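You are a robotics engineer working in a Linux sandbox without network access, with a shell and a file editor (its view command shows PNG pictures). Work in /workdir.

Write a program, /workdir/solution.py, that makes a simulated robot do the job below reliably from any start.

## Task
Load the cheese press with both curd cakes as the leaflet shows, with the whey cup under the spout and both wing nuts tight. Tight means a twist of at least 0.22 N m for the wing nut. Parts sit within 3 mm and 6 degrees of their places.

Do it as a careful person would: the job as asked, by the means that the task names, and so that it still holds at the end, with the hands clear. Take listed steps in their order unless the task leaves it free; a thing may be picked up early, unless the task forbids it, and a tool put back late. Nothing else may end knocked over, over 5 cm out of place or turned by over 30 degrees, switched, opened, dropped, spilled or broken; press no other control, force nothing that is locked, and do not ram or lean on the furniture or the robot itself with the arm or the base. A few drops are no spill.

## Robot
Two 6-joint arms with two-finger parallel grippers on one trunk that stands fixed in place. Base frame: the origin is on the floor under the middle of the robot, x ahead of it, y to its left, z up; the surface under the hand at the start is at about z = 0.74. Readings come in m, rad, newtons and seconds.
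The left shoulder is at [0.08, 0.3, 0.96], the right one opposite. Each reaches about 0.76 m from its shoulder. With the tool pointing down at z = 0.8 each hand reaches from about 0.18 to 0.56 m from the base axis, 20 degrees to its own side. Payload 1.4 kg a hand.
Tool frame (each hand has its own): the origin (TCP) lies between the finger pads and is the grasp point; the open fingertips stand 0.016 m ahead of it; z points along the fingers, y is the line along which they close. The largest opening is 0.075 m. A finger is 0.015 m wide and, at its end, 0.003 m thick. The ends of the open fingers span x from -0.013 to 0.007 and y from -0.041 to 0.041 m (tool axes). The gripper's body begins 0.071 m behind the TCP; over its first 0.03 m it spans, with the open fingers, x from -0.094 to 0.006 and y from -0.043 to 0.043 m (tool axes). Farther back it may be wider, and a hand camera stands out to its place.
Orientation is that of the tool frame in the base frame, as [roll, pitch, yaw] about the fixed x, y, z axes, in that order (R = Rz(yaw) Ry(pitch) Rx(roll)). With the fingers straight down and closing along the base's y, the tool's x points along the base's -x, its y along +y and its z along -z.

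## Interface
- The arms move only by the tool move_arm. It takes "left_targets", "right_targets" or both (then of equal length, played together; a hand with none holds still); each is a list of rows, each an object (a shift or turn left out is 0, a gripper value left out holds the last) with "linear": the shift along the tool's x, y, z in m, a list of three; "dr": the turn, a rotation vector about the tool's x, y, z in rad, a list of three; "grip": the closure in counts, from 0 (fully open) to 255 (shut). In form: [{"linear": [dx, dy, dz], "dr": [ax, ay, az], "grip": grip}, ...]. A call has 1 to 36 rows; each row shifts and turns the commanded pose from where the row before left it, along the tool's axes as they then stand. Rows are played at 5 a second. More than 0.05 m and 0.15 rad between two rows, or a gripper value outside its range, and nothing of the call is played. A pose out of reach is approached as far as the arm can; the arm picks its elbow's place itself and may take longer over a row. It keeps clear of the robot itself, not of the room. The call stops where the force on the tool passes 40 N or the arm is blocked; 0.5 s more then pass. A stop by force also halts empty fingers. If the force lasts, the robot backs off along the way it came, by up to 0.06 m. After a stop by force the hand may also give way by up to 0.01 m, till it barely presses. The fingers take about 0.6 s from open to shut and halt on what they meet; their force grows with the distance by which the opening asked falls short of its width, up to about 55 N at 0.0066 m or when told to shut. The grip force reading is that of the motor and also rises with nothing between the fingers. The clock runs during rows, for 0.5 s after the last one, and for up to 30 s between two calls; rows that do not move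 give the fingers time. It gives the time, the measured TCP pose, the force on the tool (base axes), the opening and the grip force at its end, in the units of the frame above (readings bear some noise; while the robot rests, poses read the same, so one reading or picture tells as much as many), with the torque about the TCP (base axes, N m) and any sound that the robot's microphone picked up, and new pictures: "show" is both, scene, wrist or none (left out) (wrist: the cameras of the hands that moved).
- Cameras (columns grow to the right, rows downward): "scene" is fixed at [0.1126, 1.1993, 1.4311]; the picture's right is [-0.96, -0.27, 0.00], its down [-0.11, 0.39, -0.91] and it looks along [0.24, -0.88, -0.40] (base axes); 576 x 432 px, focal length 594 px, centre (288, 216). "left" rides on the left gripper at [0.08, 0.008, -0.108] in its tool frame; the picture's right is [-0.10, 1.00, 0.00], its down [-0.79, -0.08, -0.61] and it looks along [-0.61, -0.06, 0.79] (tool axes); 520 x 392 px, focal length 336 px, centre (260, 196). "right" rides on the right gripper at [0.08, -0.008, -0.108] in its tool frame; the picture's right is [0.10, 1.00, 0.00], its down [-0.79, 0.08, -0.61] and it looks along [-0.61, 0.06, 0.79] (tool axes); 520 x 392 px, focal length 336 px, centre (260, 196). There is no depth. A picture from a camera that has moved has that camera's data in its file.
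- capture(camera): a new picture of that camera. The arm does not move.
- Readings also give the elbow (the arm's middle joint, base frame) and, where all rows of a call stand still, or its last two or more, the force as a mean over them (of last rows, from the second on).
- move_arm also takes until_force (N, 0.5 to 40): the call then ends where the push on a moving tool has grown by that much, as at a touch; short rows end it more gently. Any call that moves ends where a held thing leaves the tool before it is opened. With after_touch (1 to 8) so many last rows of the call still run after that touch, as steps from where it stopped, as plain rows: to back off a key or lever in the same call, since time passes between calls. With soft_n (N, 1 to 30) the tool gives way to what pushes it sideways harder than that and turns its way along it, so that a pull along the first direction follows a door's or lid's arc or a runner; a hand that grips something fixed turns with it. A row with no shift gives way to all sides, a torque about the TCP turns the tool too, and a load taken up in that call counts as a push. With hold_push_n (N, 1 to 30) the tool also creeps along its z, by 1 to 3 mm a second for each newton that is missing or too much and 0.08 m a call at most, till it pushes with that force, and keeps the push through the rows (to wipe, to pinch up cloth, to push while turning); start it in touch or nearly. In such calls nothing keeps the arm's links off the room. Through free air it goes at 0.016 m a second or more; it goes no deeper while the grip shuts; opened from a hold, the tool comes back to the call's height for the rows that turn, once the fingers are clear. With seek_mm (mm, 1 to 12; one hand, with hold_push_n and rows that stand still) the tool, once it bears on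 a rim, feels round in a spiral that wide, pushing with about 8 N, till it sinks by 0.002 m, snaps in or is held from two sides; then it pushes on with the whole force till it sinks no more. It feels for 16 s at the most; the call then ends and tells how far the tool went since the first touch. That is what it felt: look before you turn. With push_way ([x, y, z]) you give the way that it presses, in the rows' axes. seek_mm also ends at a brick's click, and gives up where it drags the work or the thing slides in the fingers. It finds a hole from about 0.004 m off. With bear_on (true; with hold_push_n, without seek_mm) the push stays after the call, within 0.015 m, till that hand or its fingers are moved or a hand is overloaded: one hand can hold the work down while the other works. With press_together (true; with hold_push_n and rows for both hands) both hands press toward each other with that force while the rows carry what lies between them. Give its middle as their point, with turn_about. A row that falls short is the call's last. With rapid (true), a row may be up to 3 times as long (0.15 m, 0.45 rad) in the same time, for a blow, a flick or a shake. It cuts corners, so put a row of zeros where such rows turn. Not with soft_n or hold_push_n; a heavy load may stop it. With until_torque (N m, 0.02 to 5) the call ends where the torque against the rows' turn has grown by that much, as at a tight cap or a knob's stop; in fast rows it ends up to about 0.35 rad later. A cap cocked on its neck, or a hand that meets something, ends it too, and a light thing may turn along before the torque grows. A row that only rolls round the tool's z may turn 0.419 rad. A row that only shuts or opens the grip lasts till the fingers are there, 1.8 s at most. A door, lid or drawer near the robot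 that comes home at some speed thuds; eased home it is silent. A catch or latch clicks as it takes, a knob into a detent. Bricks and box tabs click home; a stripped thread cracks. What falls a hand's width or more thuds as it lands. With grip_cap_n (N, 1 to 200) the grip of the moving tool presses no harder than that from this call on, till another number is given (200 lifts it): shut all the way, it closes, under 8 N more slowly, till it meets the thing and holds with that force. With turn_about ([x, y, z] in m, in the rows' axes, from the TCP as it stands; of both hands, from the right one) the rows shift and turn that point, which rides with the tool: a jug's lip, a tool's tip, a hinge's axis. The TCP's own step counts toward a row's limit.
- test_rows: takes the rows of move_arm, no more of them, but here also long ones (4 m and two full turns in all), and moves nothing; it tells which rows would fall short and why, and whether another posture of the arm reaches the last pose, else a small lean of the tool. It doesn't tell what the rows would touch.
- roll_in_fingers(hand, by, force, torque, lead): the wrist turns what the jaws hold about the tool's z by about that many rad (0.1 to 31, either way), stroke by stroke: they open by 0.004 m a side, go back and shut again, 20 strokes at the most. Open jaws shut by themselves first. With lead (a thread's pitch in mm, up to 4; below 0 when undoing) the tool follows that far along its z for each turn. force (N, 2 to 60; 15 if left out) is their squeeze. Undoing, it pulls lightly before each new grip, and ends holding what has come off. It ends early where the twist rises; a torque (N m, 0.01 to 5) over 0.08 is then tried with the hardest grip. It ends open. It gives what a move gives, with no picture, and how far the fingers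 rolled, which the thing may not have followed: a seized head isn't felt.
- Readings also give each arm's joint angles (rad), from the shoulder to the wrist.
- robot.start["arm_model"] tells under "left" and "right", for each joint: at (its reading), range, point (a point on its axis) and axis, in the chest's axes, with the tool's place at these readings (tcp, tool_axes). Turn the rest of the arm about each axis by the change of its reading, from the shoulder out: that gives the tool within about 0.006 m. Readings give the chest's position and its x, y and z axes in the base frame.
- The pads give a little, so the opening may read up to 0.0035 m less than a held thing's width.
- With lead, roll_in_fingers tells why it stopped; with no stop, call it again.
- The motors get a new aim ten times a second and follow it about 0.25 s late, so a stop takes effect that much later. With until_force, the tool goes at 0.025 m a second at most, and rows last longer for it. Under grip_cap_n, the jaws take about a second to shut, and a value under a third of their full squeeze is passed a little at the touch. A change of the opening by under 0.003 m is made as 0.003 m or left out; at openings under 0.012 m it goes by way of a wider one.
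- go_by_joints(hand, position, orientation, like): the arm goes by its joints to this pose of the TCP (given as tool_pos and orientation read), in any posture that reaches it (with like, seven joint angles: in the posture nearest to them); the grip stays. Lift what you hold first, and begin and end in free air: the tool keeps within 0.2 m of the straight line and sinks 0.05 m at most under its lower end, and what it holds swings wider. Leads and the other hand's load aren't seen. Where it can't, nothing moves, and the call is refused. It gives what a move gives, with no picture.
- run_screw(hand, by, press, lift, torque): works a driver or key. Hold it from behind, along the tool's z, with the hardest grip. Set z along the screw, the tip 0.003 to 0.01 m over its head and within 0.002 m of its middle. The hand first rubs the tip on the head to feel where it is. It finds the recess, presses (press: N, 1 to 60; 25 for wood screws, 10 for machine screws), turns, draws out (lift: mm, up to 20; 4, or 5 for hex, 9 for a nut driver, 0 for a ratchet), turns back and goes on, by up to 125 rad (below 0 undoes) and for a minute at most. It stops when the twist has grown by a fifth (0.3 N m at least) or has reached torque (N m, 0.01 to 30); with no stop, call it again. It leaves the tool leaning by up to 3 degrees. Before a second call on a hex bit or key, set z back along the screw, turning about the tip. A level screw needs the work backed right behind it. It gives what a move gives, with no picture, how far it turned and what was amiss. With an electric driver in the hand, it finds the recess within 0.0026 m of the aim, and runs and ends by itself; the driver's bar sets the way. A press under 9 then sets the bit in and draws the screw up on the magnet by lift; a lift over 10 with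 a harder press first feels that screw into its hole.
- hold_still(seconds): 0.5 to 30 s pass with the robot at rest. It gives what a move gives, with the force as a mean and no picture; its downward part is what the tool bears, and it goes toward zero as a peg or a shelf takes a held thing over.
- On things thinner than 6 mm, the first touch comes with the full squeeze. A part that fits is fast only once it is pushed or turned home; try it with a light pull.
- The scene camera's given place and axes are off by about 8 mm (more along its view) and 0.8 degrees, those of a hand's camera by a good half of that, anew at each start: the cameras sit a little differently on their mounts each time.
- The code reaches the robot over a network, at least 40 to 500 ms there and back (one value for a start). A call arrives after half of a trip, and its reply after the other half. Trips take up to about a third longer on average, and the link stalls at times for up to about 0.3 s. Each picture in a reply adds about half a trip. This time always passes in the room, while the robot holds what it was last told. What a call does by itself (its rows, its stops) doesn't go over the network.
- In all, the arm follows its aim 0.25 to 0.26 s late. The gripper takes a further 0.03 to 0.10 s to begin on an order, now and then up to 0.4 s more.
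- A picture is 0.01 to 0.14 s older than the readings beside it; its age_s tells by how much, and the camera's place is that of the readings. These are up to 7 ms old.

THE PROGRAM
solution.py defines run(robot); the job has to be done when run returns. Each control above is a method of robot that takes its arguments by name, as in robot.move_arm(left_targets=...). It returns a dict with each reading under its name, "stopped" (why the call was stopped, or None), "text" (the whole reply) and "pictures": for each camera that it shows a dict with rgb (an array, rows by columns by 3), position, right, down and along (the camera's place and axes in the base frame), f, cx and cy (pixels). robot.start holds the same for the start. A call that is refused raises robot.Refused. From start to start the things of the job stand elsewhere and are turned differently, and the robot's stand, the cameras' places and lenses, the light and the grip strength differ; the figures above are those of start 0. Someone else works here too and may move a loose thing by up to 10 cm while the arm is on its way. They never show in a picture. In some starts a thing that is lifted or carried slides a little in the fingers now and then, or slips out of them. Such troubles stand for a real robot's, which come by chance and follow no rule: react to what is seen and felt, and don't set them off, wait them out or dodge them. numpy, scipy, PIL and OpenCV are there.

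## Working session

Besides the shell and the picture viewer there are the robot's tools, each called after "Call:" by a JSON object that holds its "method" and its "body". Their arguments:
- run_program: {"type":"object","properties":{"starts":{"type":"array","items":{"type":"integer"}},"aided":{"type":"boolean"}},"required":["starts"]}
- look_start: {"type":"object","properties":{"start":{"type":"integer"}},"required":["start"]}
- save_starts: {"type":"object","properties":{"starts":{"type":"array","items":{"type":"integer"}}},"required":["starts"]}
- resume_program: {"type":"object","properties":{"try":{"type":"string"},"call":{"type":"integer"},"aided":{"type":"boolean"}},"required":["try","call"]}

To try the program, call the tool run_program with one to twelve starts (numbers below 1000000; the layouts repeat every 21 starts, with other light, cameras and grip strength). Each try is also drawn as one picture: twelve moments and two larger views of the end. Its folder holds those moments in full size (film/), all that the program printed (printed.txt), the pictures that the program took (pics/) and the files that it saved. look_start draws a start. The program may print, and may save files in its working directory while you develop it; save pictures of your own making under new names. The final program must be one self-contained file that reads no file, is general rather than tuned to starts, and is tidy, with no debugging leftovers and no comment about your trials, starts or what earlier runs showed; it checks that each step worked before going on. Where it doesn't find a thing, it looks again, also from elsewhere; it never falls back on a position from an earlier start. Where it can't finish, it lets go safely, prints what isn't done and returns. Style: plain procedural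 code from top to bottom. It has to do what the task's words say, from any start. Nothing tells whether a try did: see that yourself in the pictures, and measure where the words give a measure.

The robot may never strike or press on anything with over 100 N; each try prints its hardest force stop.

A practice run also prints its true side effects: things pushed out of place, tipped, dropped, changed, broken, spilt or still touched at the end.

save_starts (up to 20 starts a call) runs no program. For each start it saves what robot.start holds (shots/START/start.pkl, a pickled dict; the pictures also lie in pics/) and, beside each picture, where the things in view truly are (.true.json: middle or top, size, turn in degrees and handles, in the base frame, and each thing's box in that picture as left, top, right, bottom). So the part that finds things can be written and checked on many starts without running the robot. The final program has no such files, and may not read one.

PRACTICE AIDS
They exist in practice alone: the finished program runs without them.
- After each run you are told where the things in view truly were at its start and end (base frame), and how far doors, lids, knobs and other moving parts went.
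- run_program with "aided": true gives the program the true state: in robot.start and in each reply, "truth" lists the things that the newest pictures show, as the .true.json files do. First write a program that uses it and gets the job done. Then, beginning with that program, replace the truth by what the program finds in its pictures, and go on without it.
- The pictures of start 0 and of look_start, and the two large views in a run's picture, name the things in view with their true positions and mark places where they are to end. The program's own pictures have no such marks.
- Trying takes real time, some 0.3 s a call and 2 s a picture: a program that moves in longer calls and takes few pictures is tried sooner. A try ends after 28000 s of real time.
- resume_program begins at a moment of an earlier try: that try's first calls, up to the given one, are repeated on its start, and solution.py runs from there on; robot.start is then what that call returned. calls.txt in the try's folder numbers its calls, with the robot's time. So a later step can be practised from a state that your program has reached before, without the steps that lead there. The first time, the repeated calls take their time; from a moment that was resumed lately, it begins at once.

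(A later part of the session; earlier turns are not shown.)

```bash
cd /workdir; cat dev/src/50_motion.py; cat dev/dv.py | head -150
```

```text
# ---------------------------------------------------------------- moving

def play(arm, aims, grip=None, **options):
    """Send joint aims as rows, in as many calls as it takes."""
    rows = []
    for aim in aims:
        ends = chain(arm, np.array([arm.aim, aim]))[0]
        whole = inv(ends[0]) @ ends[1]
        parts = int(max(norm(whole[:3, 3]) / 0.047, norm(turn_of(whole)) / 0.14)) + 1
        poses = chain(arm, np.linspace(arm.aim, aim, parts + 1))[0]
        rows += [dict(linear=step[:3, 3].tolist(), dr=turn_of(step).tolist()) for step in inv(poses[:-1]) @ poses[1:]]
        arm.aim = aim
    if grip is not None:
        rows[0]['grip'] = grip
    for part in np.array_split(rows, (len(rows) + 35) // 36):
        take_reading(world.robot.move_arm(**{arm.name + '_targets': list(part)}, **options))
        stopped, short = world.reading['stopped'], 'out of reach' in world.reading['text']
        if stopped or short:
            arm.aim, arm.astray = (arm.q, 0) if stopped else (led(arm, arm.q, 0), 3)
            if grip is None:
                kind = Slipped if 'left the tool' in (stopped or '') else Trouble
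                raise kind(f"the {arm.name} arm {stopped or 'fell short of its aim'}")


def drive_terms(arm, q, way):
    lever, one = gravity_levers(arm, q), np.ones_like(q)
    load = -WEIGHTS[arm.held.kind] * gravity_levers(arm, q, arm.held.pose[:3, 3]) if arm.held else 0 * q
    return np.stack([one, lever, q - (0, 0.4, 1.5, 0.6, 1.57, 0), load, way * one, way * np.abs(lever), one, way * one], -1)


def led(arm, q, way):
    """The aim that brings the joints to q, where each moves the given way."""
    return q + (drive_terms(arm, q, way) * arm.drive).sum(-1)


def refresh_drive(arm, terms, kept):
    """Forget some terms of the lead, in part."""
    scale = np.ones((6, 8))
    scale[:, terms] = np.reshape(kept, (-1, 1))
    arm.drive = DRIVE_USUAL + (arm.drive - DRIVE_USUAL) * scale
    arm.drive_cov = (arm.drive_cov * scale[:, None] * scale[..., None]
                     + np.eye(8) * ((1 - scale ** 2) * DRIVE_SPREAD ** 2)[:, None])


def learn_drive(arm, aim, way, stuck):
    terms = drive_terms(arm, arm.q, way) * np.abs(way)[:, None]
    spread = np.einsum('jab,jb->ja', arm.drive_cov, terms)
    gain = spread / ((spread * terms).sum(1) + 0.0012 ** 2)[:, None]
    arm.drive += gain * (aim + 0.002 * way * stuck - led(arm, arm.q, way))[:, None]
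    arm.drive_cov -= gain[..., None] * spread[:, None]


def follow(arm, path, step=0.025, free=True, **options):
    """Go through true joint angles.  Each aim leads by the friction of the joints that move,
    and the last one lets them rest.  What is missed in free air improves that lead,
    or shows where the robot has its aim after a row fell short."""
    goals = [arm.q] + [q - joint_errors(arm, q) for q in path]
    change = np.abs(goals[-1] - goals[0])
    refresh_drive(arm, slice(6, 8), 0.96 * np.exp(-change / 0.2 - norm(change) / 0.8))
    aims, way = [], np.zeros(6)
    for start, end in zip(goals, goals[1:]):
        before, way = way, np.where(np.abs(end - start) > 0.0008, np.sign(end - start), 0)
        if (way != before).any():
            aims.append(led(arm, start, 0.75 * way))
        ends = chain(arm, np.array([start, end]))[0]
        whole = inv(ends[0]) @ ends[1]
        count = int(max(norm(whole[:3, 3]), 0.25 * norm(turn_of(whole))) / step) + 1
        aims += list(led(arm, np.linspace(start, end, count + 1)[1:], way))
    play(arm, aims + aims[-1:] * 2 + [led(arm, goals[-1], 0)], **options)
    if free and arm.astray:
        arm.aim, arm.astray = arm.aim + np.abs(way) * (arm.q - goals[-1]), arm.astray - 1
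    elif free:
        if np.abs(goals[-1] - arm.q).max() < 0.08:
            learn_drive(arm, aims[-1], way, arm.q == goals[0])
        elif norm((chain(arm, goals[-1])[0] - chain(arm, arm.q)[0]) @ (0, 0, 0.05, 1)) > 0.02:
            raise Trouble(f'the {arm.name} arm did not get to where it was sent')


def through(arm, poses, near=None):
    """Joint angles for a row of tool poses."""
    path, room = solve_joints(arm, poses, joints_of(arm) if near is None else near)
    if room.min() < -0.5:
        raise Trouble(f'the {arm.name} arm cannot reach that far')
    return path


def straight(arm, pose):
    """Joint angles along the straight way of the tool to a pose."""
    now = tool_of(arm)
    shift, turn = pose[:3, 3] - now[:3, 3], turn_of(pose @ inv(now))
    count = int(max(norm(shift), 0.2 * norm(turn)) / 0.02) + 1
    return through(arm, [frame(now[:3, 3] + part * shift, part * turn) @ shifted(now, -now[:3, 3])
                         for part in np.arange(1, count + 1) / count])


def slide(arm, shift, step=0.012, **options):
    follow(arm, straight(arm, shifted(tool_of(arm), shift)), step, **options)


def settle(arm, goal, point, within, weights, tries, free=True):
    """Bring a frame that rides on the tool to its goal, with few joints and those that slip least."""
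    for attempt in range(tries + 1):
        pose, rates = chain(arm, joints_of(arm))
        now = pose @ point
        miss = np.r_[goal[:3, 3] - now[:3, 3], turn_of(goal @ inv(now))] * weights
        if norm(miss) < within or attempt == tries:
            return norm(miss) < 2 * within
        rates[:3] += np.cross(rates[3:].T, now[:3, 3] - pose[:3, 3]).T
        rates *= np.array(weights)[:, None]
        choices = []
        for used in (np.arange(1, 64)[:, None] >> np.arange(6)) & 1:
            part = rates * used
            change = np.linalg.solve(part.T @ part + 1e-5 * np.eye(6), part.T @ miss)
            choices.append((norm(part @ change - miss) ** 2 + (0.0013 * norm(part)) ** 2, change))
        cost, change = min(choices, key=lambda choice: choice[0])
        if cost > 1.5 * norm(miss) ** 2 or np.abs(change).max() < 0.0008:
            return norm(miss) < 2 * within
        follow(arm, [joints_of(arm) + change], 0.012, free)


def set_grip(arm, opening, force=200):
    count = int(np.clip(round(255 * (1 - opening / OPEN)), 0, 255))
    play(arm, [arm.aim] * 3, count, grip_cap_n=force)


# ---------------------------------------------------------------- keeping clear

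SHELF = model(box(-0.09, 0.162, -0.435, 0.435, TABLE, 0.858, ''), step=0.1)
ROOM = 0.03


def hand_skin(opening):
    return np.vstack([carry(at, shape.skin) for shape, at in hand_parts(opening)])


def moving_skin(arm):
    load = [carry(arm.held.pose, arm.held.shape.skin)] if arm.held else []
    return np.vstack([hand_skin(arm.opening)] + load)


def scenery(apart_from):
    return [(t.shape, place_of(t)) for t in world.things if t is not apart_from] + [(SHELF, np.eye(4))]


def obstacles(arm):
    """What an arm may run into, as shapes with their poses."""
    other = other_than(arm)
    return scenery(arm.held) + [(shape, tool_of(other) @ at) for shape, at in hand_parts(other.opening)]


def clearance(poses, skin, around):
    """For each tool pose, the gap between the skin and the table or the obstacles, up to ROOM."""
    if len(poses) > 80:
        return np.r_[clearance(poses[:80], skin, around), clearance(poses[80:], skin, around)]
    points = carry(poses, skin)
    gap = np.minimum(points[..., 2].min(1) - TABLE, ROOM)
    for shape, at in around:
        corners = carry(at, np.stack(np.meshgrid(*zip(shape.low, shape.high)), -1).reshape(-1, 3))
        which, point = np.nonzero(((points > corners.min(0) - ROOM) & (points < corners.max(0) + ROOM)).all(2))
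        np.minimum.at(gap, which, distance(shape, carry(inv(at), points[which, point])))
    return gap


def plan_route(arm, goal, margin, detours=()):
    """Shortest clear way to joint angles, through places above, short of and beside both ends."""
    ends = np.array([joints_of(arm), goal])
    anchors = chain(arm, np.linspace(*ends, 3))[0]
    places = []
    for anchor in anchors:
        inward, backward = unit(np.array([arm.base - anchor[:3, 3], -anchor[:3, 2] - anchor[:3, 0]]) * (1, 1, 0))
        shifts = [by * inward for by in (0, 0.05, 0.11, 0.18)] + [0.09 * backward] + [by * np.cross(UP, inward) for by in detours]
        places += [shifted(anchor, up * UP + shift) for up in (0, 0.04, 0.09, 0.15, 0.22) for shift in shifts if up or shift.any()]
    nodes, room = solve_joints(arm, places)
    nodes = np.vstack([ends, nodes[room > 0]])
    skin, around = moving_skin(arm), obstacles(arm)
    marks = carry(chain(arm, nodes)[0], np.array([(0, 0, 0), (0.1, 0, -0.1), (-0.05, 0.1, -0.1)]))
    lengths = norm(marks[:, None] - marks, axis=3).max(2)
    at_ends = clearance(anchors[::2], skin, around)

    def clear(a, b):
        poses = chain(arm, np.linspace(nodes[a], nodes[b], int(lengths[a, b] / 0.012) + 2))[0]
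        away = norm(poses[:, None, :3, 3] - anchors[::2, :3, 3], axis=2)
        wanted = np.minimum((at_ends - 0.002 + 0.1 * away).min(1), margin)
        return all((clearance(poses[k::3], skin, around) > wanted[k::3]).all() for k in (2, 1, 0) if k < len(poses))

    queue, reached = [(0.0, 0.0, [0])], set()
    while queue:
        _, cost, route = heapq.heappop(queue)
        node = route[-1]
        if node in reached or (node and not clear(*route[-2:])):
            continue
        if node == 1:
            return nodes[route[1:]]
        reached.add(node)
        for onward in set(range(len(nodes))) - reached:
            total = cost + lengths[node, onward] + 0.04
            heapq.heappush(queue, (total + 1.3 * lengths[onward, 1], total, route + [onward]))
    return None


def travel(arm, pose):
    goal, room = solve_joints(arm, pose)
    if room[0] < -0.5:
        raise Trouble(f'the {arm.name} arm cannot reach that far')
    for margin, detours in ((0.022, ()), (0.012, ()), (0.01, (-0.12, -0.05, 0.05, 0.12))):
        route = plan_route(arm, goal[0], margin, detours)
        if route is not None:
            return follow(arm, route)
    raise Trouble(f'the {arm.name} arm finds no clear way')


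def reachable(arm, poses):
    """The first of some poses that the arm reaches with room to spare, or else the last."""
    poses = np.array(poses)
    fine = (solve_joints(arm, poses)[1] > 0) & (clearance(poses, moving_skin(arm), obstacles(arm)) > 0.015)
    return poses[fine.argmax()] if fine.any() else poses[-1]


# development helpers
import sys,pickle,time; sys.path.insert(0,'/workdir/dev')
import press as P
from press import *
from mont import mont
np.set_printoptions(precision=2,suppress=True,linewidth=170)
def init(start):
    world.__dict__.clear(); begin(Record(start=start))
def dots(rgb,sets,s=2,box=None):
    im=cv2.resize(np.ascontiguousarray(np.clip(rgb,0,255).astype(np.uint8)),None,fx=s,fy=s,interpolation=cv2.INTER_CUBIC)
    for uv,col in sets:
        for u,v in uv:
            if abs(u)<2000 and abs(v)<2000: cv2.circle(im,(int(((u+.5)*s-.5)*16),int(((v+.5)*s-.5)*16)),14,col,-1,cv2.LINE_AA,4)
    return im if box is None else im[box[1]*s:box[3]*s,box[0]*s:box[2]*s]
def overlay_sets(view):
    sets=[]
    for t in world.things:
        seen=inv(camera_of(view))@place_of(t);p,w=visible_edges(view,t.shape,seen,blockers(view,t))
        sets.append((project(view,carry(seen,p)),(0,255,0) if t.holder else (255,0,0)))
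    for sh,at in hand_parts(view.opening)[:2]:
        sets.append((project(view,carry(inv(mount_of(view.arm))@at,sh.points[::3])),(255,255,0)))
    return sets
def overlay(view,s=2): return dots(view.image,overlay_sets(view),s)

# ---- logging robot
import os,json
class Logged:
    def __init__(s,robot,calls=0):
        s._r=robot;s.start=robot.start;s.Refused=robot.Refused;s.n=calls;s.log=[('start',{},s._slim(robot.start))];s.t0=time.time()
    def _slim(s,d):
        d=dict(d)
        if d.get('pictures'): d['pictures']={k:{**v,'rgb':None} for k,v in d['pictures'].items()}
        return d
    def __getattr__(s,name):
        f=getattr(s._r,name)
        def call(**kw):
            d=f(**kw);s.n+=1;s.log.append((name,kw,s._slim(d)))
            if d.get('truth'): world.truth=d['truth']
            return d
        return call
    def save(s,f='log.pkl'): pickle.dump(s.log,open(f,'wb'))
class _L:
    def __init__(s,out): s.out=out
    def write(s,x):
        if s.out or 'runs/' not in os.getcwd(): sys.stdout.write(x)
        if 'runs/' in os.getcwd(): open('trace.txt','a').write(x)
    def flush(s): sys.stdout.flush()
LOG,BOTH=_L(0),_L(1)
def say(*a):
    r=getattr(world,'robot',None)
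    print(f"[{getattr(r,'n',0)} t={world.reading.get('time',0):.0f} w={time.time()-getattr(r,'t0',time.time()):.0f}]",*a,flush=True,file=LOG if a and str(a[0]).startswith(' ') or a[0]=='CHECKPOINT' else BOTH)
def checkpoint(name):
    pickle.dump(dict({k:v for k,v in world.__dict__.items() if k not in('robot','view')},calls=world.robot.n),open(f'ck_{name}.pkl','wb'));say('CHECKPOINT',name)
def restore(robot,f):
    d=pickle.load(open(f,'rb'));world.__dict__.clear();world.__dict__.update(d);world.robot=Logged(robot,d['calls'])
    for a in world.arms:
        if a.held: a.held.shape=Record(**{**vars(SHAPES[a.held.kind]),'squeeze':a.held.shape.squeeze})
    for t in world.things:
        if not t.holder: t.shape=SHAPES[t.kind]
        if np.shape(getattr(t,'source',None))!=(3,): t.source=t.pose[:3,3]
        if not hasattr(t,'tried'): t.tried=[];t.unsure=False
    if not hasattr(world,'placed'):
        world.placed={(t.kind,0 if t.kind in('cup','pan') else int(np.sign(on_press(t)[1,3]))):t for t in world.things if t.done and t.kind!='bar'}
def savepic(im,name):
    os.makedirs('ov',exist_ok=True);cv2.imwrite(f'ov/{world.robot.n:04d}_{name}.jpg',im[...,::-1],[1,90])

NAMES={'whey pan':'pan','cheese mould':'mould','curd cake':'cake','wooden follower':'follower','pressure bar':'bar','whey cup':'cup','wing nut':'nut','curd board':'board'}
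def true_pose(t):
    k=NAMES[t['name']];yaw=np.radians(t['yaw']+90*(k=='pan'));p=upright(*t['centre'][:2],t['foot_top_z'][0],yaw)
    return k,(p@frame((0.0155,0,0)) if k=='pan' else p)
def nearest_truth(thing):
    c=[true_pose(t)+(t,) for t in getattr(world,'truth',[]) if NAMES.get(t['name'])==thing.kind]
    return min(c,key=lambda x:norm(x[1][:3,3]-place_of(thing)[:3,3]))[2] if c else None
def tell(thing):
    t=nearest_truth(thing);p=place_of(thing);c=carry(p,((thing.shape.low+thing.shape.high)/2)[None])[0]
    return f"{thing.kind} est {(c*1e3).round(1)} yaw {np.degrees(yaw_of(p)):.1f} tilt {np.degrees(tilt_of(p)):.1f}"+(f" | true {np.array(t['centre'])*1e3} yaw {t['yaw']} tilt {t['tilt']}" if t else '')
def wrap(name,after=None,before=None):
    f=getattr(P,name)
    def g(*a,**k):
        n=getattr(world.robot,'n',0)
        if before: before(*a,**k)
        r=f(*a,**k)
        if after: after(r,n,*a,**k)
        return r
    setattr(P,name,g)
def desc(p):
    if not np.isfinite(p.cost): return 'NONE'
    a=p.thing.pose@p.grip
    return '%s %s %.1f w%d l%d h%d'%(p.thing.kind,p.arm.name[0],p.cost,p.way.width*1e3,round(np.degrees(np.arccos(-a[2,2]))),round(np.degrees(np.arctan2(a[1,2],a[0,2]))))
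def tw(arm):
    return world.reading[arm.name+'_wrist_torque'][2]
def trace(pics=True):
    def look(v,n,arm,*h,**k):
        say(' look',arm.name[0],' '.join(f'{t.kind[:3]}{t.share:.2f}' for t in world.things if t.share is not None),*[tell(a.held) for a in world.arms if a.held])
        if pics: savepic(overlay(v),arm.name[0])
    def settle(r,n,arm,goal,point,*a,**k):
        now=tool_of(arm)@point
        if world.robot.n>n: say(' settle',r,world.robot.n-n,'calls',((now-goal)[:3,3]*1e3).round(1),(turn_of(now@inv(goal))*1e3).round())
    wrap('align',lambda r,n,v:r or say(' UNALIGNED',v.arm.name[0]));wrap('sink',lambda r,n,t,*a:r or say(' BLOCKED',tell(t)))
    wrap('look',look);wrap('settle',settle)
    wrap('set_grip',lambda r,n,arm,*a:say(' grip',a,'->',arm.opening,world.reading[arm.name+'_grasp_force']))
    wrap('loosen',before=lambda t,sp,*a:say(' LOOSEN',t.kind) if sp is P.SLIPPED or sp is P.NUDGED else 0)
    wrap('search',lambda r,n,v,kind,*a,**k:say(' search',kind,[(round(float(p.share),2),round(float(p.score),2),(p.pose[:2,3]*1e3).round().astype(int).tolist()) for p in r[:4]]))
    wrap('take',lambda r,n,p:say(' TAKEN',tell(p.thing)),lambda p:say(' TAKE',desc(p),tell(p.thing)))
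    wrap('line_up',lambda r,n,t,*a:say(' LINED',tell(t)))
    wrap('set_down',lambda r,n,t,*a:say(' SETDOWN',tell(t)))
    wrap('put',lambda r,n,t,*a:say(' PUT',tell(t)))
    wrap('pass_bar',lambda r,n,p:say(' PASSED',tell(p.thing)))
    wrap('thread_bar',lambda r,n,t:say(' PUT',tell(t)))
    wrap('find_again',lambda r,n,t:say(' FOUND',tell(t)))
    wrap('search_fallen',lambda r,n,v,t,l:say(' FALLEN',len(v),'views',[(round(float(p.evidence)),(carry(p.pose,t.shape.middle[None])[0]*1e3).round().astype(int).tolist(),round(np.degrees(tilt_of(p.pose)))) for p in r[:2]+[q for q in r if norm((q.pose-r[0].pose)[:3,3])>0.04][:2]]))
    wrap('confirm',lambda r,n,t,*x:say(' CONFIRM',r,tell(t)))
    wrap('end_votes',lambda r,n,v,t:say(' ENDS',r,tell(t)))
    wrap('search_fingers',lambda r,n,v,t:say(' SWIVEL',tell(t)))
    wrap('resting_pose',lambda r,n,t:say(' RESTING',(r[:3,3]*1e3).round(),'tilt',round(np.degrees(tilt_of(r))),'hand z',(r@inv(t.pose))[:3,2]))
    wrap('onto_near_rod',lambda r,n,t:say(' NEAR',r));wrap('onto_far_rod',lambda r,n,*t:say(' FAR',r))
    wrap('twist_on',lambda r,n,arm,nut:say(' twist',round(r,2),arm.opening,world.reading[arm.name+'_grasp_force']))
    wrap('stroke',lambda r,n,arm,nut,l:say(' STROKE',arm.name[0],r,round(gap_under(nut),4),tell(nut)))
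    wrap('screw',lambda r,n,*a:say(' SCREW',a,r))
    v0=P.take_view
    def take_view(arm): world.view=v0(arm);return world.view
    P.take_view=take_view
    if pics: wrap('see_nut',lambda r,n,arm,nut:savepic(overlay(world.view),arm.name[0]))
    i0=Trouble.__init__
    def ti(s,msg):
        import traceback;i0(s,msg);say(' TROUBLE',msg,'<',' '.join(f.name for f in traceback.extract_stack()[:-1] if f.filename.endswith('press.py'))[-90:])
    Trouble.__init__=ti
def aims_of(log,name):
    """commanded joints after each call, by integrating the rows from the start pose"""
    init(log[0][2]);arm=world.arms[name=='right'];arm.stand=np.eye(4);pose=chain(arm,arm.q)[0];q=arm.q;out=[q]
    for m,kw,r in log[1:]:
        for row in kw.get(name+'_targets',[]):
            pose=pose@frame(row.get('linear',(0,0,0)),row.get('dr',(0,0,0)));q=solve_joints(arm,pose,q)[0][0]
        if r.get('stopped'): q=np.array(r[name+'_joint angles'])[JOINTS];pose=chain(arm,q)[0]
        out.append(q)
    return arm,out
```

```bash
cd /workdir; ls runs/039_start46 | head -30; grep -n "stroke\|twist" runs/039_start46/trace.txt | sed -n '1,200p' | cut -c1-190 | sed -n '25,90p'
```

```text
calls.txt
ck_00.pkl
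ck_01.pkl
ck_02.pkl
ck_03.pkl
ck_04.pkl
ck_05.pkl
ck_06.pkl
ck_07.pkl
ck_08.pkl
ck_09.pkl
ck_10.pkl
ck_11.pkl
ck_12.pkl
film
film.png
log.pkl
ov
pics
printed.txt
solution.py
trace.txt
494:[873 t=1923 w=2869]  TROUBLE the right arm stopped in row 5 (right hand): the held thing left the tool; the commanded pose is now the measured one < insist tighten_nuts screw stroke driv
495:[876 t=1929 w=2888]  twist 1.74 0.0256 58.9
496:[879 t=1935 w=2905]  twist 1.81 0.0256 58.9
505:[897 t=1976 w=2973]  twist 0.43 0.0408 59.3
511:[908 t=2001 w=3023]  twist 0.49 0.0412 58.6
517:[921 t=2029 w=3072]  twist 0.43 0.0408 59.1
523:[932 t=2054 w=3122]  twist 0.36 0.0412 59.2
529:[943 t=2079 w=3172]  twist 0.7 0.0412 58.9
535:[954 t=2104 w=3219]  twist 0.45 0.0412 59.1
541:[965 t=2129 w=3265]  twist 0.69 0.0408 59.0
542:[968 t=2135 w=3284]  twist 0.5 0.0408 58.8
548:[979 t=2159 w=3328]  twist 0.46 0.0412 58.8
554:[990 t=2184 w=3375]  twist 0.42 0.0412 58.8
560:[1001 t=2209 w=3422]  twist 0.49 0.0412 58.9
566:[1012 t=2234 w=3469]  twist 0.75 0.0408 58.4
567:[1015 t=2240 w=3487]  twist 0.49 0.0408 59.1
573:[1026 t=2265 w=3533]  twist 0.52 0.0412 59.5
579:[1037 t=2290 w=3580]  twist 0.49 0.0412 58.3
585:[1048 t=2316 w=3626]  twist 0.42 0.0408 58.9
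591:[1060 t=2342 w=3672]  twist 0.44 0.0408 59.5
597:[1071 t=2367 w=3718]  twist 0.38 0.0408 59.1
603:[1082 t=2392 w=3766]  twist 0.42 0.0408 59.1
609:[1094 t=2419 w=3816]  twist 0.45 0.0408 58.5
615:[1105 t=2444 w=3860]  twist 0.41 0.0408 59.2
621:[1116 t=2469 w=3905]  twist 0.42 0.0408 59.0
627:[1127 t=2494 w=3948]  twist 0.42 0.0408 58.8
633:[1138 t=2519 w=3993]  twist 0.5 0.0408 58.0
639:[1150 t=2546 w=4035]  twist 0.42 0.0408 59.3
645:[1161 t=2571 w=4077]  twist 0.43 0.0408 59.1
651:[1173 t=2598 w=4121]  twist 0.57 0.0408 58.6
657:[1185 t=2625 w=4166]  twist 0.4 0.0408 58.8
663:[1196 t=2650 w=4209]  twist 0.41 0.0408 58.7
669:[1207 t=2675 w=4249]  twist 0.49 0.0408 58.3
675:[1218 t=2700 w=4290]  twist 0.46 0.0408 59.2
681:[1230 t=2727 w=4333]  twist 0.47 0.0408 59.7
691:[1250 t=2767 w=4390]  twist 0.41 0.0408 58.9
697:[1262 t=2794 w=4435]  twist 0.43 0.0408 59.3
703:[1274 t=2820 w=4477]  twist 0.49 0.0408 58.9
709:[1286 t=2847 w=4523]  twist 0.4 0.0408 58.9
715:[1298 t=2874 w=4568]  twist 0.53 0.0408 58.7
721:[1309 t=2899 w=4614]  twist 0.39 0.0408 59.1
727:[1320 t=2924 w=4660]  twist 0.42 0.0408 58.5
733:[1332 t=2951 w=4708]  twist 0.43 0.0408 59.1
739:[1345 t=2979 w=4759]  twist 0.48 0.0408 59.6
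745:[1358 t=3008 w=4806]  twist 0.43 0.0408 59.4
751:[1371 t=3036 w=4860]  twist 0.37 0.0408 58.8
757:[1384 t=3064 w=4910]  twist 0.28 0.0408 59.5
763:[1397 t=3092 w=4960]  twist 0.4 0.0408 58.7
769:[1410 t=3121 w=5006]  twist 0.4 0.0408 59.2
775:[1423 t=3150 w=5065]  twist 0.53 0.0408 58.8
781:[1435 t=3176 w=5114]  twist 0.32 0.0408 59.0
787:[1447 t=3203 w=5166]  twist 0.44 0.0408 59.1
793:[1459 t=3229 w=5215]  twist 0.58 0.0408 58.8
799:[1471 t=3256 w=5259]  twist 0.51 0.0412 59.1
805:[1483 t=3283 w=5303]  twist 0.47 0.0408 58.9
811:[1495 t=3310 w=5350]  twist 0.63 0.0408 59.2
817:[1507 t=3336 w=5394]  twist 0.47 0.0408 59.2
823:[1518 t=3361 w=5446]  twist 0.45 0.0412 59.0
829:[1530 t=3388 w=5495]  twist 0.5 0.0408 58.7
835:[1541 t=3413 w=5543]  twist 0.47 0.0412 58.6
841:[1553 t=3440 w=5590]  twist 0.43 0.0412 58.7
847:[1565 t=3467 w=5638]  twist 0.37 0.0412 59.1
853:[1576 t=3492 w=5684]  twist 0.4 0.0412 59.0
859:[1587 t=3516 w=5725]  twist 0.4 0.0412 59.2
865:[1599 t=3543 w=5770]  twist 0.49 0.0408 58.6
875:[1618 t=3581 w=5830]  twist 0.33 0.0412 59.3
```

```bash
cd /workdir; sed -n '480,545p' runs/039_start46/trace.txt | cut -c1-170; grep -n -A22 "def hand_parts" dev/src/*.py | cut -c1-190; grep -n "nut" dev/src/25_parts.py dev/src/20_shapes.py | cut -c1-220; grep -n "FINGER_BACK" dev/src/*.py | cut -c1-200
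```

```text
[841 t=1851 w=2718]  grip (0.06,) -> 0.0604 0.1
[843 t=1856 w=2723]  STROKE r False 0.0006 nut est [540.4 -40.8 937.3] yaw -74.7 tilt 0.1 | true [538. -50. 936.] yaw 105.0 tilt 0
[846 t=1864 w=2731]  settle True 2 calls [ 0.8 -0.   0. ] [-22.  -4. -12.]
[847 t=1867 w=2736]  grip (0, 28) -> 0.0256 28.5
[850 t=1873 w=2754]  twist 0.64 0.0248 23.9
[851 t=1874 w=2757]  grip (0, 39.48) -> 0.0244 33.8
[854 t=1880 w=2774]  twist 0.81 0.0232 33.8
[855 t=1881 w=2778]  grip (0, 55.666799999999995) -> 0.022 53.2
[858 t=1887 w=2794]  twist 1.35 0.018 42.1
[864 t=1902 w=2838]  grip (0.06,) -> 0.0604 0.1
[866 t=1906 w=2845]  STROKE r False 0.0004 nut est [540.4 -40.7 937.1] yaw 160.9 tilt 0.1 | true [538. -50. 936.] yaw -21.0 tilt 0
[870 t=1918 w=2855]  settle True 3 calls [-1.4 -0.1 -0.3] [-26.  -2.  -6.]
[871 t=1920 w=2859]  grip (0, 28) -> 0.0392 23.4
[872 t=1921 w=2863]  grip (0, 55) -> 0.0388 57.8
[873 t=1923 w=2869]  TROUBLE the right arm stopped in row 5 (right hand): the held thing left the tool; the commanded pose is now the measured one < insist tighten_nuts s
[876 t=1929 w=2888]  twist 1.74 0.0256 58.9
[879 t=1935 w=2905]  twist 1.81 0.0256 58.9
[880 t=1936 w=2907]  grip (0.06,) -> 0.0596 0.1
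[882 t=1940 w=2913]  STROKE r True 0.0005 nut est [540.3 -40.6 937.2] yaw 117.6 tilt 0.1 | true [538. -50. 936.] yaw -61.0 tilt 0
[883 t=1944 w=2916]  SCREW (-1, np.float64(0.18611653158284255)) (np.True_, True)
[885 t=1950 w=2920]  grip (0.06,) -> 0.0596 0.1
[887 t=1953 w=2924]  look l pre0.84 mou0.77 mou0.90 fol0.97 fol0.79 bar0.83 nut0.89
[891 t=1964 w=2938]  settle True 1 calls [ 0.3 -2.9  0.1] [-29.   2. -18.]
[892 t=1966 w=2943]  grip (0, 28) -> 0.0408 28.4
[893 t=1968 w=2948]  grip (0, 55) -> 0.0404 56.9
[897 t=1976 w=2973]  twist 0.43 0.0408 59.3
[898 t=1977 w=2975]  grip (0.06,) -> 0.06 0.1
[900 t=1982 w=2981]  STROKE l False 0.0007 nut est [536.8 159.6 937.6] yaw -59.6 tilt 0.0 | true [538. 150. 936.] yaw 120.0 tilt 0
[902 t=1989 w=2989]  settle True 1 calls [-0.6 -2.1  1.1] [ -9.   3. -10.]
[903 t=1991 w=2994]  grip (0, 28) -> 0.0404 28.6
[904 t=1993 w=2998]  grip (0, 55) -> 0.04 57.3
[908 t=2001 w=3023]  twist 0.49 0.0412 58.6
[909 t=2002 w=3025]  grip (0.06,) -> 0.06 0.0
[911 t=2006 w=3030]  STROKE l False 0.0007 nut est [537.  160.3 937.5] yaw -59.4 tilt 0.0 | true [538. 150. 936.] yaw 120.0 tilt 0
[915 t=2018 w=3040]  settle True 3 calls [-0.3  0.8 -0.7] [ 8. -4. -5.]
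[916 t=2020 w=3044]  grip (0, 28) -> 0.04 28.7
[917 t=2021 w=3047]  grip (0, 55) -> 0.0396 58.6
[921 t=2029 w=3072]  twist 0.43 0.0408 59.1
[922 t=2030 w=3074]  grip (0.06,) -> 0.0596 0.1
[924 t=2035 w=3080]  STROKE l False 0.0003 nut est [536.8 159.7 937.1] yaw -58.6 tilt 0.0 | true [538. 150. 936.] yaw 120.0 tilt 0
[926 t=2042 w=3088]  settle True 1 calls [-1.9 -1.1 -1.3] [-19.  11. -10.]
[927 t=2045 w=3093]  grip (0, 28) -> 0.0404 28.4
[928 t=2046 w=3097]  grip (0, 55) -> 0.04 57.6
[932 t=2054 w=3122]  twist 0.36 0.0412 59.2
[933 t=2055 w=3125]  grip (0.06,) -> 0.06 0.1
[935 t=2060 w=3130]  STROKE l False 0.0005 nut est [537.1 160.3 937.3] yaw -59.6 tilt 0.0 | true [538. 150. 936.] yaw 120.0 tilt 0
[937 t=2067 w=3138]  settle True 1 calls [-0.2 -2.5  0.3] [-16.   8. -13.]
[938 t=2070 w=3143]  grip (0, 28) -> 0.0404 28.9
[939 t=2071 w=3147]  grip (0, 55) -> 0.0404 58.1
[943 t=2079 w=3172]  twist 0.7 0.0412 58.9
[944 t=2080 w=3174]  grip (0.06,) -> 0.06 0.1
[946 t=2084 w=3179]  STROKE l False 0.0005 nut est [537.1 160.3 937.4] yaw -59.3 tilt 0.0 | true [538. 150. 936.] yaw 120.0 tilt 0
[948 t=2092 w=3187]  settle True 1 calls [-0.6 -2.7 -0.8] [-15.   2.  -9.]
[949 t=2094 w=3191]  grip (0, 28) -> 0.0404 28.8
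[950 t=2096 w=3196]  grip (0, 55) -> 0.04 58.2
[954 t=2104 w=3219]  twist 0.45 0.0412 59.1
[955 t=2105 w=3222]  grip (0.06,) -> 0.06 0.0
[957 t=2110 w=3227]  STROKE l False 0.0005 nut est [537.1 160.3 937.4] yaw -59.3 tilt 0.0 | true [538. 150. 936.] yaw 120.0 tilt 0
[959 t=2117 w=3234]  settle True 1 calls [-0.4 -1.2  0.7] [-16.   7. -14.]
[960 t=2120 w=3238]  grip (0, 28) -> 0.0404 28.9
[961 t=2121 w=3242]  grip (0, 55) -> 0.0404 58.3
[965 t=2129 w=3265]  twist 0.69 0.0408 59.0
[968 t=2135 w=3284]  twist 0.5 0.0408 58.8
[969 t=2136 w=3286]  grip (0.06,) -> 0.06 0.1
[971 t=2140 w=3291]  STROKE l False 0.0005 nut est [537.1 160.3 937.4] yaw -59.3 tilt 0.0 | true [538. 150. 936.] yaw 120.0 tilt 0
[973 t=2148 w=3297]  settle True 1 calls [-0.6 -1.1  0.3] [-13.  14. -13.]
dev/src/30_arm.py:208:def hand_parts(opening):
dev/src/30_arm.py-209-    """The solids of a hand in its tool frame."""
dev/src/30_arm.py-210-    fingers = [(shape, frame((0, s * opening / 2, 0))) for shape, s in zip(FINGERS, SIDES)]
dev/src/30_arm.py-211-    return fingers + [(PALM, np.eye(4)), (CAMERA, np.eye(4))]
dev/src/30_arm.py-212-
dev/src/30_arm.py-213-
dev/src/30_arm.py-214-def correct(change):
dev/src/30_arm.py-215-    for arm in world.arms:
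dev/src/30_arm.py-216-        arm.errors += change[arm.index]
dev/src/30_arm.py-217-        arm.stand = frame(arm.base) @ frame(*arm.errors[STAND].reshape(2, 3)) @ frame(-arm.base)
dev/src/30_arm.py-218-    for thing in world.things:
dev/src/30_arm.py-219-        thing.pose = thing.pose @ frame(*change[thing.index].reshape(2, 3))
dev/src/30_arm.py-220-
dev/src/30_arm.py-221-
dev/src/25_parts.py:45:    nut=model(tube(0, 0, 0.004, 0.00885, 0, 0.0122, 'tsbi'), *[block(np.vstack(faces), faces) for faces in WINGS]))
dev/src/25_parts.py:47:WEIGHTS = dict(cup=1.1, pan=2.5, mould=0.4, cake=0.9, follower=0.3, bar=0.8, nut=0.3)
dev/src/25_parts.py:50:FINGER_BACK = np.array([(6.5, 2.6, 15.5), (6.7, 3.0, 11.5), (6.7, 4.3, 6.5), (6.7, 6.2, -3.5),
dev/src/25_parts.py:56:FINGER_TIP = np.vstack([FINGER_BACK[:5], FINGER_EDGE[:8], [(0.0067, 0, -0.016), (-0.0324, 0.004, -0.016)]])
dev/src/25_parts.py:57:FINGER_ROOT = np.vstack([FINGER_BACK[4:], FINGER_EDGE[7:], [(0.0067, 0, -0.016), (0.0067, 0.002, -0.066),
dev/src/25_parts.py:59:FINGERS = [model(block(FINGER_TIP * (1, s, 1), [FINGER_EDGE * (1, s, 1), FINGER_BACK * (1, s, 1)]),
dev/src/40_vision.py:243:    lines = [line * (1, s, 1) + (0, s * view.opening / 2, 0) for s in SIDES for line in (FINGER_EDGE[1:], FINGER_BACK)]
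dev/src/86_nuts.py:10:TIP = frame(FINGER_BACK[0] * (1, 0, 1))
```

```bash
cd /workdir; cat dev/src/25_parts.py; sed -n 1,110p dev/src/30_arm.py
```

```text
# ---------------------------------------------------------------- the parts and the hand

PLATE = 0.010
BED = 0.062
ROD_Y = 0.100
ROD_TOP = 0.210
CUP_X = -0.0893
MOULD_Y = 0.040
SIDES = (1, -1)

PRESS = model(
    box(-0.124, 0.0623, -0.1343, 0.1343, 0.002, PLATE, 'tb'),
    box(-0.058, 0.058, -0.1245, 0.1245, 0.0434, BED),
    tube(CUP_X, 0, 0.0254, 0.0309, PLATE, 0.0165, 'tbif'),
    *[box(-0.05, 0.05, s * 0.1 - 0.015, s * 0.1 + 0.015, PLATE, 0.0434, '') for s in SIDES],
    *[tube(0, s * ROD_Y, 0, 0.00385, BED, ROD_TOP, 'ts') for s in SIDES],
    *[tube(0, s * ROD_Y, 0, 0.0089, BED, 0.064, 't') for s in SIDES],
    *[tube(a * x, s * y, 0, 0.0026, BED, 0.0696, 'sb')
      for a in SIDES for s in SIDES for x, y in ((0.0491, 0.055), (0.0278, 0.0873))])

PAN = model(
    box(-0.0437, 0.0437, -0.0825, 0.0825, 0, 0.0037, 't'),
    box(0.0416, 0.0437, -0.0825, 0.0825, 0.0037, 0.0175, 't'),
    box(-0.0749, -0.0437, -0.0116, 0.0116, 0, 0.0037, 't'),
    *[box(-0.0437, 0.0437, s * 0.0804, s * 0.0825, 0.0037, 0.0175, 't') for s in SIDES],
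    *[box(-0.0437, -0.0416, s * 0.0123, s * 0.0825, 0.0037, 0.0175, 't') for s in SIDES],
    *[box(-0.0749, -0.0437, s * 0.0095, s * 0.0116, 0.0037, 0.0119, 't') for s in SIDES],
    *[tube(0, s * MOULD_Y, 0.0306, 0.0334, 0.0037, 0.0079, 'tif') for s in SIDES], gleam=0.55)

WING = np.array([(8, 2.8), (15.8, 5.5), (21.8, 14.4), (20.2, 21.2), (18.1, 22.1), (11.2, 20.1), (8, 12)]) / 1000
WINGS = [[[(s * x, y, z) for x, z in WING] for y in (-0.0019, 0.0019)] for s in SIDES]
CAKE = [(0, 0), (0.0225, 0), (0.0247, 0.0014), (0.0255, 0.004), (0.0255, 0.041), (0.0248, 0.0434), (0.0229, 0.0452), (0, 0.0452)]

SHAPES = dict(
    press=PRESS,
    pan=PAN,
    cup=model(tube(0, 0, 0.0215, 0.0245, 0.0015, 0.044, 'tsbi'), tube(0, 0, 0, 0.023, 0, 0.002, '')),
    mould=model(tube(0, 0, 0.0281, 0.0296, 0, 0.070, 'tsbi'), tube(0, 0, 0, 0.0281, 0, 0.0035, '')),
    board=model(box(-0.085, 0.085, -0.045, 0.045, 0, 0.012)),
    cake=model(tube(0, 0, 0, 0.0255, 0.004, 0.041, 's', CAKE), tube(0, 0, 0, 0.0225, 0, 0.045, '')),
    follower=model(tube(0, 0, 0, 0.026, 0.001, 0.0118), tube(0, 0, 0, 0.011, 0.0142, 0.054),
                   tube(0, 0, 0, 0.0105, 0, 0.014, '')),
    bar=model(box(-0.12, 0.12, -0.016, 0.016, 0, 0.016),
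              *[tube(s * ROD_Y, 0, 0, 0.0048, 0.0159, 0.016, 't') for s in SIDES]),
    nut=model(tube(0, 0, 0.004, 0.00885, 0, 0.0122, 'tsbi'), *[block(np.vstack(faces), faces) for faces in WINGS]))

WEIGHTS = dict(cup=1.1, pan=2.5, mould=0.4, cake=0.9, follower=0.3, bar=0.8, nut=0.3)

# A finger as (x, y, z) from its gripping face: its thick straight back and its thin slanted edge.
FINGER_BACK = np.array([(6.5, 2.6, 15.5), (6.7, 3.0, 11.5), (6.7, 4.3, 6.5), (6.7, 6.2, -3.5),
                        (6.7, 7.8, -14.5), (6.7, 12.5, -24), (6.7, 15.5, -32.5),
                        (6.7, 18.4, -39.5), (6.7, 21.3, -45.5), (6.7, 24.7, -53.5)]) / 1000
FINGER_EDGE = np.array([(6.5, 0.2, 15.8), (-3, 0.2, 15.5), (-6.1, 0.1, 13.5), (-8.8, 0.1, 10.2),
                        (-14.6, 0, 4.5), (-19.5, 0.3, -1.8), (-25, 0.7, -7.5), (-32.4, 1, -16),
                        (-40, 1.5, -24.2), (-50, 2.2, -34.5)]) / 1000
FINGER_TIP = np.vstack([FINGER_BACK[:5], FINGER_EDGE[:8], [(0.0067, 0, -0.016), (-0.0324, 0.004, -0.016)]])
FINGER_ROOT = np.vstack([FINGER_BACK[4:], FINGER_EDGE[7:], [(0.0067, 0, -0.016), (0.0067, 0.002, -0.066),
                         (0.0067, 0.025, -0.066), (-0.088, 0.003, -0.066), (-0.088, 0.015, -0.066)]])
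FINGERS = [model(block(FINGER_TIP * (1, s, 1), [FINGER_EDGE * (1, s, 1), FINGER_BACK * (1, s, 1)]),
                 block(FINGER_ROOT * (1, s, 1)), step=0.007) for s in SIDES]
PALM = model(box(-0.094, 0.006, -0.048, 0.048, -0.101, -0.064, ''),
             tube(-0.044, 0, 0, 0.032, -0.2, -0.101, ''),
             box(-0.145, -0.075, -0.032, 0.032, -0.205, -0.135, ''), step=0.018)
CAMERA = model(box(0.068, 0.108, -0.024, 0.024, -0.138, -0.098, ''),
               box(-0.015, 0.07, -0.01, 0.01, -0.132, -0.112, ''), step=0.014)


# ---------------------------------------------------------------- arm kinematics

# An arm's unknowns in the filter: joint offsets, sag under gravity, what these two leave over
# in the present posture, how the arm stands on the trunk, and how the camera sits on the hand.
OFFSET, SAG, PLAY, STAND, MOUNT = [slice(k, k + 6) for k in range(0, 30, 6)]
PLAY_SPREAD = np.array([1.5, 1.5, 1.8, 2.2, 2.2, 2.2]) / 1000
ARM_SPREAD = np.r_[10, 15, 15, 40, 25, 45, 0, 15, 15, 25, 30, 0, 1000 * PLAY_SPREAD,
                   4, 2.5, 2, 4, 9, 0, 4, 4, 6, 8, 8, 8] / 1000
ARM_USUAL = np.r_[[0] * 6, 0, 19, 5, 88, 0, 0, [0] * 10, -15, [0] * 7] / 1000

# A joint's aim has to lead its angle.  The lead is made of an offset, gravity, the pull of the
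# cables, the load, friction, friction from gravity, and an offset and a friction of the posture.
DRIVE_USUAL = np.array([(0, 0, 0, 22, 7.5, 0, 0, 0), (0, -10, 0, 22, 5, 58, 0, 0), (0, 0, 0, 18, 8, 38, 0, 0),
                        (0, 0, 4, 50, 21, 25, 0, 0), (0, 0, 5, 70, 20, 20, 0, 0), (0, 0, 5.5, 70, 15, 0, 0, 0)]) / 1000
DRIVE_SPREAD = np.array([(1, 0, 1, 6, 1.5, 0, 2, 1.5), (2, 8, 3, 8, 2, 8, 3, 2), (3, 10, 3, 7, 3, 10, 4.5, 2.5),
                         (2, 20, 4, 25, 3, 20, 4, 2.5), (1, 20, 3, 30, 3, 20, 1.5, 2), (1, 0, 3, 30, 3, 0, 2, 2)]) / 1000


def add_unknowns(spread):
    """Make room in the filter; returns the indices of the new unknowns."""
    first = len(world.cov)
    world.cov = np.pad(world.cov, (0, len(spread)))
    world.cov[first:, first:] = np.diag(np.square(spread))
    return np.arange(first, len(world.cov))


def make_arm(name, side):
    given = world.reading['arm_model'][name]
    chest = np.array(world.reading['chest position'])
    axes = unit(np.array(given['axis'])[JOINTS])
    points = np.array(given['point'])[JOINTS] + chest
    screws = np.zeros((6, 4, 4))
    screws[:, :3, :3] = [cross_matrix(axis) for axis in axes]
    screws[:, :3, 3] = np.cross(points, axes)
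    along = unit(np.array([-0.6093, -0.0597 * side, 0.7907]))
    right = unit(np.array([-0.098 * side, 1, 0]))
    mount = frame((0.0808, 0.008 * side, -0.1082), turn_of(np.c_[right, np.cross(along, right), along]))
    at = np.array(given['at'])[JOINTS]
    return Record(
        name=name, side=side, base=points[0], axes=axes, points=points, screws=screws, at=at,
        zero=frame(np.array(given['tcp']) + chest, turn_of(np.array(given['tool_axes']).T)),
        limits=np.array(given['range'])[JOINTS].T, mount=mount, errors=ARM_USUAL.copy(),
        index=add_unknowns(ARM_SPREAD), stand=np.eye(4), q=at, aim=at, astray=0, opening=OPEN, held=None,
        drive=DRIVE_USUAL.copy(), drive_cov=np.eye(8) * DRIVE_SPREAD[:, None] ** 2)


def other_than(arm):
    return world.arms[arm is world.arms[0]]


def chain(arm, q):
    """Tool pose at joint angles, and the tool's shift and turn for each joint."""
    angle = (q - arm.at)[..., None, None]
    links = np.eye(4) + np.sin(angle) * arm.screws + (1 - np.cos(angle)) * (arm.screws @ arm.screws)
    links[..., 0, :, :] = arm.stand @ links[..., 0, :, :]
    for joint in range(1, 6):
        links[..., joint, :, :] = links[..., joint - 1, :, :] @ links[..., joint, :, :]
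    pose = links[..., 5, :, :] @ arm.zero
    axes = (links[..., :3, :3] @ arm.axes[..., None])[..., 0]
    points = (links[..., :3, :3] @ arm.points[..., None])[..., 0] + links[..., :3, 3]
    shifts = np.cross(axes, pose[..., None, :3, 3] - points)
    return pose, np.swapaxes(np.concatenate([shifts, axes], -1), -1, -2)


def gravity_levers(arm, q, point=(-0.044, 0, -0.12)):
    pose, rates = chain(arm, q)
    middle = pose[..., :3, :3] @ point
    return -rates[..., 2, :] - np.cross(np.swapaxes(rates[..., 3:, :], -1, -2), middle[..., None, :])[..., 2]


def joint_errors(arm, q):
    return arm.errors[OFFSET] + arm.errors[SAG] * gravity_levers(arm, q) + arm.errors[PLAY]


def joints_of(arm):
    """The true joint angles, as far as they are known."""
    return arm.q + joint_errors(arm, arm.q)


def tool_of(arm):
    return chain(arm, joints_of(arm))[0]


def mount_of(arm):
    return arm.mount @ frame(*arm.errors[MOUNT].reshape(2, 3))


def tool_twists(arm):
    """How the tool shifts and turns, in its own axes, with each unknown of the filter."""
    pose, rates = chain(arm, joints_of(arm))
    rates = np.kron(np.eye(2), pose[:3, :3].T) @ rates
    twists = np.zeros((6, len(world.cov)))
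    twists[:, arm.index[:STAND.stop]] = np.hstack([rates, rates * gravity_levers(arm, arm.q), rates,
                                                   adjoint(inv(pose) @ frame(arm.base))])
    return twists


def solve_joints(arm, poses, near=None):
    """Joint angles for tool poses, and how far each is from the nearest limit (< 0: no solution)."""
    poses = np.reshape(poses, (-1, 4, 4))
    if near is None:
        wrist = carry(poses, np.array([[-0.044, 0, -0.166]]))[:, 0] - arm.base
        near = np.tile([0, 0.4, 1.5, 0.6, 1.57, 0], (len(poses), 1))
        near[:, 0] = np.arctan2(wrist[:, 1], wrist[:, 0]) * arm.axes[0, 2]
    q = np.broadcast_to(near, (len(poses), 6)).copy()
    low, high = arm.limits + np.outer((0.26, 0), np.eye(6)[2])
    weight = np.array([1, 1, 1, 0.25, 0.25, 0.25])
    for _ in range(25):
        now, rates = chain(arm, q)
        miss = np.c_[poses[:, :3, 3] - now[:, :3, 3], turn_of(poses @ np.swapaxes(now * (1, 1, 1, 0), 1, 2))] * weight
```

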